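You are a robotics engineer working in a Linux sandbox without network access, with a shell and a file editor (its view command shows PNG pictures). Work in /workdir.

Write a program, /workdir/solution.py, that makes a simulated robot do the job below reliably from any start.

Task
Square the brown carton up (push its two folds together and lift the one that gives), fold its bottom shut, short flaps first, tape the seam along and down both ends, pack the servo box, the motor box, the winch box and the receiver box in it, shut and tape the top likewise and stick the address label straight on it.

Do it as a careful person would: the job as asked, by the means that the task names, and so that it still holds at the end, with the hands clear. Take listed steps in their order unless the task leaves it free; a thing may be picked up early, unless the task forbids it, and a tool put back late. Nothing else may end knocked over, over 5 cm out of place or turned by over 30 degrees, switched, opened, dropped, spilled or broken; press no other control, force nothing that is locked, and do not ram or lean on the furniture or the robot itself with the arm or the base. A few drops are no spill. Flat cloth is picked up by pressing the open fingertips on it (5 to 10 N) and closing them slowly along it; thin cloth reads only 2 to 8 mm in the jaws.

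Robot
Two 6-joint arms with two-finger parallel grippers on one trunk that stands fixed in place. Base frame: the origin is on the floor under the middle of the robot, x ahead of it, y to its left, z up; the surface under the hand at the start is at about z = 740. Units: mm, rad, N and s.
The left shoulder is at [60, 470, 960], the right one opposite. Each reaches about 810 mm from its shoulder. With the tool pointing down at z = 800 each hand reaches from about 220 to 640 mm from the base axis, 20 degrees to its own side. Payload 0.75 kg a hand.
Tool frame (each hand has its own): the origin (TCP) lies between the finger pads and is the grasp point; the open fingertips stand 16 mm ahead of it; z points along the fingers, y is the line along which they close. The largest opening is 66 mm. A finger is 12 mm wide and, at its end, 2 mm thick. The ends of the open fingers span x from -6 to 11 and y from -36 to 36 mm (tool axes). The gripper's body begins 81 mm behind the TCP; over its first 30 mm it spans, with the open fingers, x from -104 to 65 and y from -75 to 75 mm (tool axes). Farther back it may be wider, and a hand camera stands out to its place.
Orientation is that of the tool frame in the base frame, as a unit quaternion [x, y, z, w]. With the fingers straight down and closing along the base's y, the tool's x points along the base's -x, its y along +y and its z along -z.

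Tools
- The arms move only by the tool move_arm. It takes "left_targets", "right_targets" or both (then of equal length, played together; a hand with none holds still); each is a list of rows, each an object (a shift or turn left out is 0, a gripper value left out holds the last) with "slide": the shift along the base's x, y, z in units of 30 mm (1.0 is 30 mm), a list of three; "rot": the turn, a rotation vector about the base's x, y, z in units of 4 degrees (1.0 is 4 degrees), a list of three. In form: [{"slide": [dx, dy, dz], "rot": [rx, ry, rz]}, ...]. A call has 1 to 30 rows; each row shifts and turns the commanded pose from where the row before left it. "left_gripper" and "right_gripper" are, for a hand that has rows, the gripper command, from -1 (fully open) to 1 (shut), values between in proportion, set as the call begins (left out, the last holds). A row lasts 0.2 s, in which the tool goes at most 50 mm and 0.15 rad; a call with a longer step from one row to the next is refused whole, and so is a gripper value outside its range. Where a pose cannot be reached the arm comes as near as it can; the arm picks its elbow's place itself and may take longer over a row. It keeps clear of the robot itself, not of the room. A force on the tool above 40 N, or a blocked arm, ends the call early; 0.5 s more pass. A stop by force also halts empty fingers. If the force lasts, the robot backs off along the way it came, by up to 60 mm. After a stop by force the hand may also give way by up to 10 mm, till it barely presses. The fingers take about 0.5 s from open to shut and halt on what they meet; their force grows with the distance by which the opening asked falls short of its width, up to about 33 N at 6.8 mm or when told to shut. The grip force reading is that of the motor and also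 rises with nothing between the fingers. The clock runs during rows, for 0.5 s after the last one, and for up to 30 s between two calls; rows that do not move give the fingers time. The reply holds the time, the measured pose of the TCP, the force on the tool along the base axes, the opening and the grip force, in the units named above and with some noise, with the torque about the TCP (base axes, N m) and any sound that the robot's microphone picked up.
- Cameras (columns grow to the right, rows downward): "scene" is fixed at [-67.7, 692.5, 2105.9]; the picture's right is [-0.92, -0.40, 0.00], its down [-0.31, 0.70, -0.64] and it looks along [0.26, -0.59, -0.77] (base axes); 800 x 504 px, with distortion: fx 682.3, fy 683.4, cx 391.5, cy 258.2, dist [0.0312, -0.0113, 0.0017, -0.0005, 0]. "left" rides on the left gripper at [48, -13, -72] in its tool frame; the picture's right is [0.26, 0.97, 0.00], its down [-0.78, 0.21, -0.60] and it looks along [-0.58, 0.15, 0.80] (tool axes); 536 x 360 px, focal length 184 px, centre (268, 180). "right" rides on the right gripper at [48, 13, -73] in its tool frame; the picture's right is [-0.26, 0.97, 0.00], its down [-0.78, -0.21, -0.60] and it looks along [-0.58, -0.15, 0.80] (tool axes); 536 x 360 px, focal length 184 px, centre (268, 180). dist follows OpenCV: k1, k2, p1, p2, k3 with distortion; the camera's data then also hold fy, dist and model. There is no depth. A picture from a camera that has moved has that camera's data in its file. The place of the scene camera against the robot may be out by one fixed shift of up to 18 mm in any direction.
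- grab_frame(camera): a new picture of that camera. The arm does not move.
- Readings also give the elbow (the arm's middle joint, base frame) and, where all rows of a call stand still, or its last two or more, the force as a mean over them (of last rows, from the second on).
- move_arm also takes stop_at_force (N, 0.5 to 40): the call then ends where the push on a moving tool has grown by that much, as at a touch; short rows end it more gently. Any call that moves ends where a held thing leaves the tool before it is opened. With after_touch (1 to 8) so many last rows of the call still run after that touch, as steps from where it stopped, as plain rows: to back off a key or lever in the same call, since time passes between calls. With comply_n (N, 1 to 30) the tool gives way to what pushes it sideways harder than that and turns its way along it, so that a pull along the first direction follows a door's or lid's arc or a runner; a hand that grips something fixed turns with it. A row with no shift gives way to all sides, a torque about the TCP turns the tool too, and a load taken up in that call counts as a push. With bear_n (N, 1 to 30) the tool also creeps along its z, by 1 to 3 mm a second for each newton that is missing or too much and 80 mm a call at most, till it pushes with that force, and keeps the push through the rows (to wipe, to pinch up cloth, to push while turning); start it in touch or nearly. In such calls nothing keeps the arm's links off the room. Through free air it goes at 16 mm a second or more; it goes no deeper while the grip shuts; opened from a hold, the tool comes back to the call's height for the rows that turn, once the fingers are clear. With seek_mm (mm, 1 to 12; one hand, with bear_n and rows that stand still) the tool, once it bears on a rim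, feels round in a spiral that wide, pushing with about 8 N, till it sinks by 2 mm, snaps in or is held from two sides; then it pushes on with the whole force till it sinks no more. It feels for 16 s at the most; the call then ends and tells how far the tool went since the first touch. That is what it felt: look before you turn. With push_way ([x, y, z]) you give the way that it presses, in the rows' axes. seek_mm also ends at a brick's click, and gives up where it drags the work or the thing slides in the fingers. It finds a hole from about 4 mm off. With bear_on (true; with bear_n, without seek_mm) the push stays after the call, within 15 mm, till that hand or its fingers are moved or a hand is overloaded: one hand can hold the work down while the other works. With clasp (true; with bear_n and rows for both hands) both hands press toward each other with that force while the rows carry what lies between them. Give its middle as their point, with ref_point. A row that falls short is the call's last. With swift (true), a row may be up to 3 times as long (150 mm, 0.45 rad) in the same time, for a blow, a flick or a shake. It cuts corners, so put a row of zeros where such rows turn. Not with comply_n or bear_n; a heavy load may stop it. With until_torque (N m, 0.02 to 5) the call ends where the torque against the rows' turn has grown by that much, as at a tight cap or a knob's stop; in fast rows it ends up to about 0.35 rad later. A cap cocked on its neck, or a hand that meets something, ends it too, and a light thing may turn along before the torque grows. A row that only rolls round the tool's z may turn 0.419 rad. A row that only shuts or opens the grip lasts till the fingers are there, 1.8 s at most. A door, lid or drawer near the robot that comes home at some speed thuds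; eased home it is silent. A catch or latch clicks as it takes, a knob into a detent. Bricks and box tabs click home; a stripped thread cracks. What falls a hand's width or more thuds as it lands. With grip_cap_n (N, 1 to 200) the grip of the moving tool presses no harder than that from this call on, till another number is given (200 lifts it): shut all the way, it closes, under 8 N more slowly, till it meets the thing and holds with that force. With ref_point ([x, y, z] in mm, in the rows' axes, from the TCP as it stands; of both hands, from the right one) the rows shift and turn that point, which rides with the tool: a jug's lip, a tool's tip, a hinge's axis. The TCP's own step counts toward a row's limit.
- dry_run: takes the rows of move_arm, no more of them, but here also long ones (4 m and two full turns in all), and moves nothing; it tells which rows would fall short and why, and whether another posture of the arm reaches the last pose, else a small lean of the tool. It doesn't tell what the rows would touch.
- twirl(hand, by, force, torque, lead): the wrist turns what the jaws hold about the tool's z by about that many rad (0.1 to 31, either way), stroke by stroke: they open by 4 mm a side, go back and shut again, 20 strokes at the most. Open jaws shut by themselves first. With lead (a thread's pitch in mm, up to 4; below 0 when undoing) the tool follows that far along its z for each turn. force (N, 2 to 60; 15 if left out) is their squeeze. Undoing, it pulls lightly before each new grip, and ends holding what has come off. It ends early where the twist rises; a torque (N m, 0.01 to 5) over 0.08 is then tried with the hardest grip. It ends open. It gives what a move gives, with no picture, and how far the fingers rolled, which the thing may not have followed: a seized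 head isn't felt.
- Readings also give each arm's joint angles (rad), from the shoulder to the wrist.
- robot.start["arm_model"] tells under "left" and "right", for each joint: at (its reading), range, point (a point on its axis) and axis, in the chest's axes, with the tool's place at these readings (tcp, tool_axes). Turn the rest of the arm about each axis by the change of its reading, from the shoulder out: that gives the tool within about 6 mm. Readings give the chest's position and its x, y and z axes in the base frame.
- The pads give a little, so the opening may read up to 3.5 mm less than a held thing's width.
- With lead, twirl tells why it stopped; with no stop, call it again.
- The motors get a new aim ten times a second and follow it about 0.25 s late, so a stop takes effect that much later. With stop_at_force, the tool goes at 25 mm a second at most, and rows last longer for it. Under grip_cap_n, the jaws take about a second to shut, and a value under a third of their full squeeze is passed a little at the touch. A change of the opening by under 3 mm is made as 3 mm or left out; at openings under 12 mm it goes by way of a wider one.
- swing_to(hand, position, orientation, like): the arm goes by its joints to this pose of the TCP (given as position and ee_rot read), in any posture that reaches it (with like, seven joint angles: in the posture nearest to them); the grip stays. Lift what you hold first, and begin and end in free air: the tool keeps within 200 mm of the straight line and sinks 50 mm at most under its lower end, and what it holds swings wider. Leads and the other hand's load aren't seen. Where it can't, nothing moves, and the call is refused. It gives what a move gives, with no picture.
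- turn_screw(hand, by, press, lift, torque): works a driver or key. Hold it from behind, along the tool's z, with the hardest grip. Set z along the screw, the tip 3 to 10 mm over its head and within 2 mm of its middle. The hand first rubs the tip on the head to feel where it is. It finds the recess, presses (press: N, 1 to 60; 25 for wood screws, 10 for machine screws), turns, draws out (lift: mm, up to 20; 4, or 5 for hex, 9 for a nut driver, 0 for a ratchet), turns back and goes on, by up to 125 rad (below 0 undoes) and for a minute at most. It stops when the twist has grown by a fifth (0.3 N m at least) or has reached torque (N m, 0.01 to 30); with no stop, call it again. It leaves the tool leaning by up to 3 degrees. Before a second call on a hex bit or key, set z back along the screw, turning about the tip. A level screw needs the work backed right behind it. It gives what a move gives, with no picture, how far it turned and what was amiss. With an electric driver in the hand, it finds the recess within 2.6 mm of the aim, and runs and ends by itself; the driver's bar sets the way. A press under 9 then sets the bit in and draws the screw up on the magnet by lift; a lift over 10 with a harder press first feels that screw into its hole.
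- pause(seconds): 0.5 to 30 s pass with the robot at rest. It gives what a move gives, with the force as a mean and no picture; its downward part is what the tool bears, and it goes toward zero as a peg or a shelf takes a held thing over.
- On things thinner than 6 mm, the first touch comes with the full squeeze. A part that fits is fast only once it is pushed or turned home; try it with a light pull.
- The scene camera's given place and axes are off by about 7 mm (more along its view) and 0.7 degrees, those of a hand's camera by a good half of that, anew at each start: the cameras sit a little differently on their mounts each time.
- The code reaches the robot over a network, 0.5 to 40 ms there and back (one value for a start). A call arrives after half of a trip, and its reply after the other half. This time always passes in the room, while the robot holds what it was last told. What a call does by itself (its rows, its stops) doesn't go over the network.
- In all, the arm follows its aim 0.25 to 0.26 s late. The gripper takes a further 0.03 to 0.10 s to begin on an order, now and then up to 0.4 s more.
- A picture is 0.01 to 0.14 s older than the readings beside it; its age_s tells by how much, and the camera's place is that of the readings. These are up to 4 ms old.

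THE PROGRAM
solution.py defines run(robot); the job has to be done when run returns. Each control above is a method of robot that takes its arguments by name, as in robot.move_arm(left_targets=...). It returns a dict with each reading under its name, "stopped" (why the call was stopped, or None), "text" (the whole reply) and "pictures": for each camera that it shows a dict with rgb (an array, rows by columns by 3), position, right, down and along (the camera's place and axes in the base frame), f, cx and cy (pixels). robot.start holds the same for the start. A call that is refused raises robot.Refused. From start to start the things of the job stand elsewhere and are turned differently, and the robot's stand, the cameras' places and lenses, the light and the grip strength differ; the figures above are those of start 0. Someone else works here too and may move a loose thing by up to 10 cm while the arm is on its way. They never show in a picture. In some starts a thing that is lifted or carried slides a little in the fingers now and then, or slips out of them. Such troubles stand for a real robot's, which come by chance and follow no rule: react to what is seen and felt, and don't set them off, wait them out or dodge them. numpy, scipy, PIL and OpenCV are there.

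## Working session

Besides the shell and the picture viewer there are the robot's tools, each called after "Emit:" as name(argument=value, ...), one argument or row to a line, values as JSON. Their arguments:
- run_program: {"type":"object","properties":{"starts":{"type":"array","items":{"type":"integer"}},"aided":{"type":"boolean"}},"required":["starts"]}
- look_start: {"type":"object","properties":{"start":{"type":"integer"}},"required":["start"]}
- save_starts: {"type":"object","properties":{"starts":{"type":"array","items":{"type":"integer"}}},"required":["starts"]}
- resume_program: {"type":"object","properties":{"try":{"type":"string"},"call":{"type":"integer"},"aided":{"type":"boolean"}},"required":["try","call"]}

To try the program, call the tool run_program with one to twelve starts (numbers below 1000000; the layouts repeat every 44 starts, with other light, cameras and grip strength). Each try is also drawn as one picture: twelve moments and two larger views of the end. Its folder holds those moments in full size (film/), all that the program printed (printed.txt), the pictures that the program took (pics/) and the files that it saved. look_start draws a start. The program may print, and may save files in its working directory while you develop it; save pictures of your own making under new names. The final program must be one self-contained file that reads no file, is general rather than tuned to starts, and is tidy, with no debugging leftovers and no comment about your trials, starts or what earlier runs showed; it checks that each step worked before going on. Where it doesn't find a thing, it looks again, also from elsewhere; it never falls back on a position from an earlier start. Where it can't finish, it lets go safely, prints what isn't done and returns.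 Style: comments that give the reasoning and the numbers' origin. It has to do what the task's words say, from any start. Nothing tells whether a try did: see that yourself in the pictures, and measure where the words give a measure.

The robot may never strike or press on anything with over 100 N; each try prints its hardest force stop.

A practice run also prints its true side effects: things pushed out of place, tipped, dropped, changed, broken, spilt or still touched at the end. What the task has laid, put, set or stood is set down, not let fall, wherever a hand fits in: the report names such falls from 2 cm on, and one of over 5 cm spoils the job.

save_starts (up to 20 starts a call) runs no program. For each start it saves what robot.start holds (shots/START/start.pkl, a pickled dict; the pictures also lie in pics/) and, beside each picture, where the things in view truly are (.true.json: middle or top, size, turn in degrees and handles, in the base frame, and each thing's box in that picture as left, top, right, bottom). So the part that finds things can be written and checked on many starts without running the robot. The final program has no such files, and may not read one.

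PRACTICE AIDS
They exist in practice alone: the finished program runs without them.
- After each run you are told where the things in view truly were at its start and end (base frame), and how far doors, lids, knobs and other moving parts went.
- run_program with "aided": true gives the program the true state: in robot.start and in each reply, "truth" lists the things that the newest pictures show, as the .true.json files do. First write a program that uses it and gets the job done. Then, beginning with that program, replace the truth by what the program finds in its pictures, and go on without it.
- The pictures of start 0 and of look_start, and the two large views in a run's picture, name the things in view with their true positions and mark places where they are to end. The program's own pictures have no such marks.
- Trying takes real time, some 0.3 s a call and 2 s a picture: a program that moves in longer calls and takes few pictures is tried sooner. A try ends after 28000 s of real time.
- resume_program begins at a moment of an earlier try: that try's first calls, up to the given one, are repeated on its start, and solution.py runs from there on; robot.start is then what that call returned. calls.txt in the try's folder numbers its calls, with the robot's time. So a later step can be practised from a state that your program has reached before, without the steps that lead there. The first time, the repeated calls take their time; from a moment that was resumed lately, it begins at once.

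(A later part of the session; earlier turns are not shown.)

```bash
cd /workdir; ls
```

```text
cal1.py
cal2.py
close1.py
k1.py
k2.py
mont.py
pics
runs
shots
solution.py
src
start0
tab.py
tab2.py
v
```

```bash
cd /workdir; cat src/p1_geom.py src/p2_arm.py
```

```text
from functools import lru_cache

import numpy as np
import cv2
from scipy.spatial.transform import Rotation as Rot

# ---------------------------------------------------------------- geometry

TABLE = 740.0
X, Y, Z = np.eye(3)
RAD = np.pi / 180


def vec(*a):
    return np.array(a, float)


def unit(v):
    v = np.asarray(v, float)
    return v / np.linalg.norm(v)


def rx(a):
    c, s = np.cos(a), np.sin(a)
    return np.array([[1, 0, 0], [0, c, -s], [0, s, c]])


def ry(a):
    c, s = np.cos(a), np.sin(a)
    return np.array([[c, 0, s], [0, 1, 0], [-s, 0, c]])


def rz(a):
    c, s = np.cos(a), np.sin(a)
    return np.array([[c, -s, 0], [s, c, 0], [0, 0, 1]])


def turn(w):
    return cv2.Rodrigues(np.asarray(w, float))[0]


def turn_of(R):
    return Rot.from_matrix(R).as_rotvec()


def frame(z, x=None, y=None):
    """Axes with z as given and x (or y) as near as can be to the hint."""
    z = unit(z)
    if x is not None:
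        x = unit(x - z * np.dot(x, z))
        return np.column_stack([x, np.cross(z, x), z])
    y = unit(y - z * np.dot(y, z))
    return np.column_stack([np.cross(y, z), y, z])


class Pose:
    """A rigid placement: pose @ pose composes, pose(points) carries points over."""

    def __init__(self, p=(0, 0, 0), R=None):
        self.p = np.array(p, float)
        self.R = np.eye(3) if R is None else np.array(R, float)

    def __call__(self, points):
        return np.asarray(points, float) @ self.R.T + self.p

    def __matmul__(self, other):
        return Pose(self(other.p), self.R @ other.R)

    def inv(self):
        return Pose(-self.R.T @ self.p, self.R.T)

    def local(self, points):
        return (np.asarray(points, float) - self.p) @ self.R

    def shifted(self, d):
        return Pose(self.p + d, self.R)

    def toward(self, other, t):
        return Pose(self.p + t * (other.p - self.p), turn(t * turn_of(other.R @ self.R.T)) @ self.R)

    def gap(self, other):
        return np.linalg.norm(other.p - self.p), np.linalg.norm(turn_of(other.R @ self.R.T))

    @property
    def yaw(self):
        return np.arctan2(self.R[1, 0], self.R[0, 0])


def placed(point, R, at):
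    """The pose with axes R whose own point `point` lies at `at`."""
    return Pose(np.asarray(at, float) - R @ np.asarray(point, float), R)


DOWN = frame(-Z, x=-X)

# ---------------------------------------------------------------- the arms' kinematics

SIDE = {'left': 1, 'right': -1}
# Links and joint ranges as in robot.start["arm_model"], without its fixed third joint.
UPPER, FORE, HAND = vec(60, 0, 300), 300.0, 200.0
Q_LOW = vec(-3.054, -1.815, 0.035, -3.054, -1.832, -3.054)
Q_HIGH = vec(3.054, 1.221, 3.106, 3.054, 2.199, 3.054)


def shoulder(hand):
    return vec(60, 470 * SIDE[hand], 960)


def chain(hand, q):
    """Tool pose, elbow and wrist for six joint angles; the left arm mirrors the right."""
    m = -SIDE[hand]
    R = rz(m * q[0]) @ ry(q[1])
    elbow = shoulder(hand) + R @ UPPER
    R = R @ ry(q[2])
    wrist = elbow + R[:, 2] * FORE
    R = R @ rz(m * q[3]) @ ry(q[4]) @ rz(m * q[5])
    return Pose(wrist + R[:, 2] * HAND, R), elbow, wrist


def forward(hand, q):
    return chain(hand, q)[0]


def inverse(hand, pose):
    """Both wrist postures for a tool pose, and by how many mm the arm is short of full stretch."""
    m = -SIDE[hand]
    d = pose.p - pose.R[:, 2] * HAND - shoulder(hand)
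    upper, r = np.linalg.norm(UPPER), np.linalg.norm(d)
    bend = np.arccos(np.clip((r * r - upper ** 2 - FORE ** 2) / (2 * upper * FORE), -1, 1))
    crank = np.arctan2(UPPER[0], UPPER[2])
    yaw = np.arctan2(d[1], d[0])
    q2 = (np.arctan2(np.hypot(d[0], d[1]), d[2]) - crank
          - np.arctan2(FORE * np.sin(bend), upper + FORE * np.cos(bend)))
    M = (rz(yaw) @ ry(q2 + bend + crank)).T @ pose.R
    postures = [vec(m * yaw, q2, bend + crank, m * np.arctan2(s * M[1, 2], s * M[0, 2]),
                    s * np.arccos(np.clip(M[2, 2], -1, 1)), m * np.arctan2(s * M[2, 1], -s * M[2, 0]))
                for s in (1, -1)]
    return postures, upper + FORE - r


def follow(hand, pose, near):
    """The posture for a pose that lies next to `near`, with the rolls unwrapped."""
    postures = [near + (q - near + np.pi) % (2 * np.pi) - np.pi for q in inverse(hand, pose)[0]]
    return min(postures, key=lambda q: np.abs(q - near).sum())


def joint_room(q):
    return min((q - Q_LOW).min(), (Q_HIGH - q).min())

# ---------------------------------------------------------------- moving

class Trouble(Exception):
    """A step cannot be done or did not work."""


# Friction lets each joint trail its aim by about this much. The aim is led by the same amount in
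# the way the joint moves; a little too small a lead converges, too large a one would hunt.
LEAD = vec(0.2, 1.0, 0.75, 0.12, 0.38, 0.15) * RAD
OPEN = 66.0


class Arm:
    def __init__(self, hand):
        self.hand = hand
        self.offset = np.zeros(6)      # true joint angle minus its reading
        self.mount = Pose()            # the camera in the tool frame
        self.lag = np.zeros(6)         # aim minus reading
        self.goal = None               # the true pose last asked for
        self.asked = OPEN              # the opening last asked for
        self.load = None               # balls round what it holds, in the tool frame

    def read(self, reply):
        h = self.hand
        shown = Pose(reply[h + '_position'], Rot.from_quat(reply[h + '_ee_rot']).as_matrix())
        self.shown = shown
        self.q = np.array(reply[h + '_joint angles'])[[0, 1, 3, 4, 5, 6]]
        self.width = reply[h + '_gripper_width']
        self.force = np.array(reply[h + '_wrist_force'])

    @property
    def joints(self):
        return self.q + self.offset

    @property
    def pose(self):
        return forward(self.hand, self.joints)


class Body:
    """Both arms, commanded in true poses."""

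    def __init__(self, robot):
        self.robot = robot
        self.left, self.right = self.arms = Arm('left'), Arm('right')
        self.take(robot.start)
        for arm in self.arms:
            arm.goal = arm.pose

    def take(self, reply):
        self.reply = reply
        for arm in self.arms:
            arm.read(reply)

    def other(self, arm):
        return self.right if arm is self.left else self.left

    def play(self, tracks, press=(), grips=None, rest=0, lead=True, **options):
        """Runs one pose a row for each arm in `tracks`; tells why it stopped, or None.

        An arm in `press` is meant to be held back by something, so its lag is taken as real. For
        a free arm any lag beyond the friction is a drift or a load, and is made up for.
        """
        count = max(len(t) for t in tracks.values())
        for first in range(0, count, 30 - rest):
            call, aims = dict(options), {}
            for arm, track in tracks.items():
                q, lag = arm.q, arm.lag
                before = forward(arm.hand, q + lag)
                rows = []
                for k in range(first, min(first + 30 - rest, count)):
                    arm.goal = track[min(k, len(track) - 1)]
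                    step = follow(arm.hand, arm.goal, q + arm.offset) - arm.offset - q
                    q = q + step
                    lag = np.clip(lag + 8 * step, -LEAD, LEAD) if lead else np.zeros(6)
                    aim = forward(arm.hand, q + lag)
                    slide, rot = aim.p - before.p, turn_of(aim.R @ before.R.T)
                    # A row may go 50 mm and 0.15 rad; what is left over goes into the next one.
                    part = min(1, 49 / (np.linalg.norm(slide) + 1e-9), 0.147 / (np.linalg.norm(rot) + 1e-9))
                    before = before.toward(aim, part)
                    rows.append({'slide': (part * slide / 30).tolist(), 'rot': (part * rot / (4 * RAD)).tolist()})
                aims[arm] = follow(arm.hand, before, q)
                call[arm.hand + '_targets'] = rows + [{'slide': [0, 0, 0]}] * rest
            for arm, width in (grips or {}).items():
                arm.asked = width
                call[arm.hand + '_gripper'] = float(np.clip(1 - 2 * width / OPEN, -1, 1))
            self.take(self.robot.move_arm(**call))
            stopped = self.reply['stopped']
            for arm, aim in aims.items():
                lag = aim - arm.q
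                arm.lag = np.zeros(6) if stopped else lag if arm in press else np.clip(lag, -LEAD, LEAD)
                if stopped:
                    arm.goal = arm.pose
            if stopped:
                return stopped
        return None

    def move(self, paths, step=30.0, **options):
        """Straight pieces through the given poses, the arms keeping time with each other."""
        tracks = {arm: [] for arm in paths}
        at = {arm: arm.goal if arm in options.get('press', ()) else arm.pose for arm in paths}
        for k in range(max(len(p) for p in paths.values())):
            to = {arm: path[min(k, len(path) - 1)] for arm, path in paths.items()}
            gaps = [at[arm].gap(to[arm]) for arm in paths]
            n = int(np.ceil(max(1, *[max(d / step, a / min(0.12, step / 150)) for d, a in gaps])))
            for arm in paths:
                tracks[arm] += [at[arm].toward(to[arm], (i + 1) / n) for i in range(n)]
            at = to
        return self.play(tracks, **options)

    def go(self, arm, *path, within=None, **options):
        """Moves one arm; with `within` it then corrects till it is that near (mm)."""
        stopped = self.move({arm: path}, **options)
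        for _ in range(4 if within else 0):
            d, a = arm.pose.gap(path[-1])
            if stopped or (d < within and a < within / 150):
                break
            stopped = self.move({arm: [path[-1]]})
        return stopped

    def grip(self, arm, width, **options):
        arm.asked = width
        call = {arm.hand + '_targets': [{'slide': [0, 0, 0]}] * 3,
                arm.hand + '_gripper': float(np.clip(1 - 2 * width / OPEN, -1, 1))}
        self.take(self.robot.move_arm(**call, **options))
        return arm.width

    def swing(self, arm, joints):
        """Goes by the joints to a true posture."""
        q = joints - arm.offset
        pose = forward(arm.hand, q)
        self.take(self.robot.swing_to(hand=arm.hand, position=pose.p.tolist(),
                                      orientation=Rot.from_matrix(pose.R).as_quat().tolist(),
                                      like=np.insert(q, 2, 0).tolist()))
        arm.goal = forward(arm.hand, joints)
        arm.lag = np.clip(q - arm.q, -LEAD, LEAD)
```

```bash
cd /workdir; cat src/p3_room.py src/p4_plan.py
```

```text
# ---------------------------------------------------------------- what is in the way

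class Block:
    """A box: pose of its middle and its half sizes."""

    def __init__(self, pose, size):
        self.pose, self.half = pose, np.asarray(size, float) / 2

    def distance(self, points):
        d = np.abs(self.pose.local(points)) - self.half
        return np.linalg.norm(np.maximum(d, 0), axis=-1) + np.minimum(d.max(-1), 0)


def span(pose, low, high):
    """The block between two corners given in `pose`."""
    low, high = np.asarray(low, float), np.asarray(high, float)
    return Block(pose @ Pose((low + high) / 2), np.abs(high - low))


@lru_cache(maxsize=None)
def hand_balls(width):
    """The gripper as balls (x, y, z, radius) in the tool frame, from its data and its pictures."""
    balls = []
    for s in (1, -1):
        for z, half_x, r, gap in ((14.5, 4, 1.5, 0), (8, 5, 3, 0), (-3, 7, 4.5, 1), (-14, 8, 6.5, 2),
                                  (-27, 10, 9, 3), (-42, 14, 11, 4), (-56, 17, 11, 5), (-70, 14, 11, 5)):
            balls += [(2 + x, s * (width / 2 + gap + r), z, r) for x in (-half_x, half_x)]
    balls += [(x, y, -91, 13) for x in (-12, 12) for y in np.linspace(-64, 64, 7)]       # rail
    balls += [(52, y, -82, 15) for y in (-12, 12)]                                       # camera
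    balls += [(-45, 0, -128, 14)] + [(x, y, z, 17) for x, z in ((-70, -128), (-88, -118)) for y in (-9, 9)]
    balls += [(0, 0, z, 30) for z in (-125, -160, -195)]                                 # wrist
    return np.array(balls, float)


def arm_balls(hand, q, width, load=None):
    """Hand, load and links in the base frame."""
    tool, elbow, wrist = chain(hand, q)
    own = hand_balls(width) if load is None else np.vstack([hand_balls(width), load])
    t = np.linspace(0.1, 1, 7)[:, None]
    links = np.vstack([wrist + t * (elbow - wrist), elbow + t[:5] * (shoulder(hand) - elbow)])
    return np.vstack([np.column_stack([tool(own[:, :3]), own[:, 3]]),
                      np.column_stack([links, np.full(len(links), 42.0)])])


class Blocks:
    """Many blocks, asked at once."""

    def __init__(self, blocks):
        self.R = np.array([b.pose.R for b in blocks])
        self.p = np.array([b.pose.p @ b.pose.R for b in blocks])[:, None]
        self.half = np.array([b.half for b in blocks])[:, None]

    def clearance(self, balls):
        d = np.abs(balls[:, :3] @ self.R - self.p) - self.half
        return (np.sqrt((np.maximum(d, 0) ** 2).sum(-1)) + np.minimum(d.max(-1), 0) - balls[:, 3]).min()


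def clearance(balls, blocks):
    return Blocks(blocks).clearance(balls) if blocks else 999.0


def apart(a, b):
    return (np.linalg.norm(a[:, None, :3] - b[None, :, :3], axis=2) - a[:, None, 3] - b[None, :, 3]).min()


# ---------------------------------------------------------------- the carton

# Sizes between the creases, measured on the pictures. The carton's frame has its origin in the
# middle of the front wall's outer face; x runs from the bottom to the top, y along the wall to the
# left, z toward the back wall. Lying flat or squared up, its axes are about the robot's.
LONG, WIDE, HIGH, FLAP, CARD = 240.0, 170.0, 101.0, 85.0, 3.5
WALLS = ('front', 'left', 'back', 'right')


def carton_plates(shear=np.pi / 2, folds=None):
    """Walls and flaps as name: (pose, length, height) in the carton's frame.

    A plate's y runs along its crease from the pose's origin, x away from it, z into the carton.
    `shear` is the angle between front and left wall, `folds` how far each flap is folded in.
    """
    up = vec(0, -np.cos(shear), np.sin(shear)) * WIDE
    corners = [vec(0, -LONG / 2, CARD / 2), vec(0, LONG / 2, CARD / 2)]
    corners += [corners[1] + up, corners[0] + up]
    plates = {}
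    for k, wall in enumerate(WALLS):
        a, b = corners[k], corners[(k + 1) % 4]
        length = np.linalg.norm(b - a)
        middle = Pose((a + b) / 2, frame(np.cross(X, b - a), x=X))
        plates[wall] = middle @ Pose((-HIGH / 2, 0, 0)), length, HIGH
        crease = HIGH / 2 - (CARD if k % 2 else 0)
        for end, R in (('top', np.eye(3)), ('bottom', rz(np.pi))):
            fold = (folds or {}).get((wall, end), 0.0)
            plates[wall, end] = (middle @ Pose(R @ vec(crease, 0, 0), R @ ry(-fold)),
                                 length - (8 if k % 2 else 3), FLAP)
    return plates


def carton_blocks(pose, shear=np.pi / 2, folds=None, without=()):
    return [span(pose @ p, (0, -length / 2, -CARD / 2), (height, length / 2, CARD / 2))
            for name, (p, length, height) in carton_plates(shear, folds).items() if name not in without]

# ---------------------------------------------------------------- finding a way

def postures(hand, pose, room=0.1):
    """The postures that reach a pose with some room to the joints' stops."""
    both, slack = inverse(hand, pose)
    return [q for q in both if joint_room(q) > room] if slack > 4 else []


def traced(hand, q, poses, room=0.06):
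    """The postures along poses, starting next to q; None if the arm cannot follow them."""
    track = []
    for pose in poses:
        before, q = q, follow(hand, pose, q)
        if inverse(hand, pose)[1] < 3 or joint_room(q) < room or (track and np.abs(q - before).max() > 0.9):
            return None
        track.append(q)
    return track


def between(poses, step=25.0):
    """The poses with more of them put in between."""
    out = [poses[0]]
    for a, b in zip(poses, poses[1:]):
        d, angle = a.gap(b)
        n = int(np.ceil(max(1, d / step, angle * 200 / step)))
        out += [a.toward(b, (i + 1) / n) for i in range(n)]
    return out


class Space:
    """How clear an arm's postures are of the things, the table and the other arm."""

    def __init__(self, body, arm, blocks):
        other = body.other(arm)
        self.hand, self.width, self.load = arm.hand, round(arm.width), arm.load
        self.other = arm_balls(other.hand, other.joints, round(other.width), other.load)
        self.blocks = Blocks(list(blocks) + [span(Pose(), (-400, -1200, 600), (1400, 1200, TABLE))]
                             + [span(Pose(), (-400, -700, 600), (175, 700, 820))]
                             + [span(Pose(shoulder(h)), (-100, -75, -250), (60, 75, -70)) for h in SIDE])

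    def room(self, q):
        balls = arm_balls(self.hand, q, self.width, self.load)
        return min(self.blocks.clearance(balls), apart(balls, self.other) - 10)

    def free(self, a, b, need):
        """Whether the straight way in the joints keeps the clearance that `need` asks for."""
        n = int(np.abs(b - a) @ REACH / 18) + 2
        steps = (a + t * (b - a) for t in np.random.default_rng(0).permutation(np.linspace(0, 1, n)))
        return all(self.room(q) >= need(q) for q in steps)

    def way(self, a, b, margin):
        """Postures from a to b. Near ends that are tight themselves the margin is eased."""
        ends = [(q, self.room(q) - 1.5) for q in (a, b)]

        def need(q):
            return min([margin] + [r + 0.08 * max(0, np.abs(q - e) @ REACH - 30) for e, r in ends])

        rng = np.random.default_rng(1)
        trees = [[(a, None)], [(b, None)]]
        path = [a, b] if self.free(a, b, need) else None
        for k in range(2500):
            if path:
                break
            mine, theirs = trees[k % 2], trees[1 - k % 2]
            aim = mine[rng.integers(len(mine))][0] + rng.normal(size=6) * rng.choice([25, 60, 130]) / REACH
            if k % 3 == 0:
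                here = forward(self.hand, mine[-1][0])
                aim = follow(self.hand, here.shifted(Z * rng.uniform(20, 120) - here.R[:, 2] * rng.uniform(0, 60)),
                             mine[-1][0])
            near = min(mine, key=lambda node: np.abs(node[0] - aim) @ REACH)
            if joint_room(aim) < 0.1 or not self.free(near[0], aim, need):
                continue
            mine.append((aim, near))
            meet = min(theirs, key=lambda node: np.abs(node[0] - aim) @ REACH)
            if self.free(aim, meet[0], need):
                halves = [[], []]
                for half, node in zip(halves, (mine[-1], meet)):
                    while node:
                        half.append(node[0])
                        node = node[1]
                path = (halves[0][::-1] + halves[1])[::1 if k % 2 == 0 else -1]
        if not path:
            raise Trouble('the %s arm finds no free way' % self.hand)
        short = [0]
        while short[-1] < len(path) - 1:
            i = short[-1]
            short.append(next(j for j in range(len(path) - 1, i, -1)
                              if j == i + 1 or self.free(path[i], path[j], need)))
        return [path[i] for i in short]


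# About how far the hand's parts go, in mm, for a radian of each joint.
REACH = vec(550, 550, 450, 180, 250, 110)


def travel(body, arm, goal, blocks, margin=22.0, within=None, step=35.0):
    """Takes the arm round the things to a posture, or to a pose in the nearest posture."""
    if isinstance(goal, Pose):
        choice = postures(arm.hand, goal)
        if not choice:
            raise Trouble('the %s arm cannot reach its place' % arm.hand)
        goal = min(choice, key=lambda q: np.abs(q - arm.joints) @ REACH)
    way = Space(body, arm, blocks).way(arm.joints, goal, margin)
    track = []
    for a, b in zip(way, way[1:]):
        if a[4] * b[4] < 0 or min(abs(a[4]), abs(b[4])) < 0.15:
            # Through a straight wrist the tool's poses do not tell the posture: go by the joints.
            if track:
                body.play({arm: track})
            track = []
            body.swing(arm, b)
            continue
        poses = [forward(arm.hand, a + t * (b - a)) for t in np.linspace(0, 1, 9)]
        d, angle = np.max([p.gap(n) for p, n in zip(poses, poses[1:])], axis=0) * 8
        n = int(np.ceil(max(1, d / step, angle * 280 / step, np.abs(b - a).max() * 200 / step)))
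        track += [forward(arm.hand, a + (b - a) * (i + 1) / n) for i in range(n)]
    stopped = body.play({arm: track}) if track else None
    if stopped:
        raise Trouble('the %s arm met something on its way' % arm.hand)
    if within:
        end = forward(arm.hand, goal)
        if max(np.multiply(arm.pose.gap(end), (1, 150))) > within:
            body.go(arm, end, within=within)


def choose(body, arm, options, blocks, work=(), width=None, enough=15.0, step=30.0):
    """The best of several lists of poses, with the posture to begin it in and its clearance.

    `blocks` must be kept clear of all along; `work` is what the fingers are meant to touch, so only
    the rest of the hand must keep clear of it, and only in the first two poses.
    """
    space = Space(body, arm, blocks)
    work = Blocks(work) if work else None
    width = round(arm.width if width is None else width)
    best = None
    for poses in options:
        for q in postures(arm.hand, poses[0]):
            dense = between(poses, step)
            track = traced(arm.hand, q, dense)
            if not track:
                continue
            # Soft joints track badly at full stretch, next to a stop and with a straight wrist.
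            score = -np.abs(q - arm.joints) @ REACH / 700
            score -= max(0, 35 - min(inverse(arm.hand, p)[1] for p in poses)) / 4
            score -= max(0, 0.3 - min(joint_room(t) for t in track)) * 25
            score -= max(0, 0.4 - min(abs(t[4]) for t in track)) * 50
            room = enough
            for k, t in enumerate(track):
                if best and score + room < best[0]:
                    break
                balls = arm_balls(arm.hand, t, width, arm.load)
                body_balls = balls[balls[:, 3] > 6]
                room = min(room, space.blocks.clearance(body_balls), apart(balls, space.other) - 5)
                if work and k <= len(between(poses[:2], step)) - 1:
                    room = min(room, work.clearance(balls[balls[:, 3] > 11.5]))
            if not best or score + room > best[0]:
                best = score + room, poses, q, room
    if not best:
        raise Trouble('the %s arm has no posture for its next step' % arm.hand)
    return best[1:]
```

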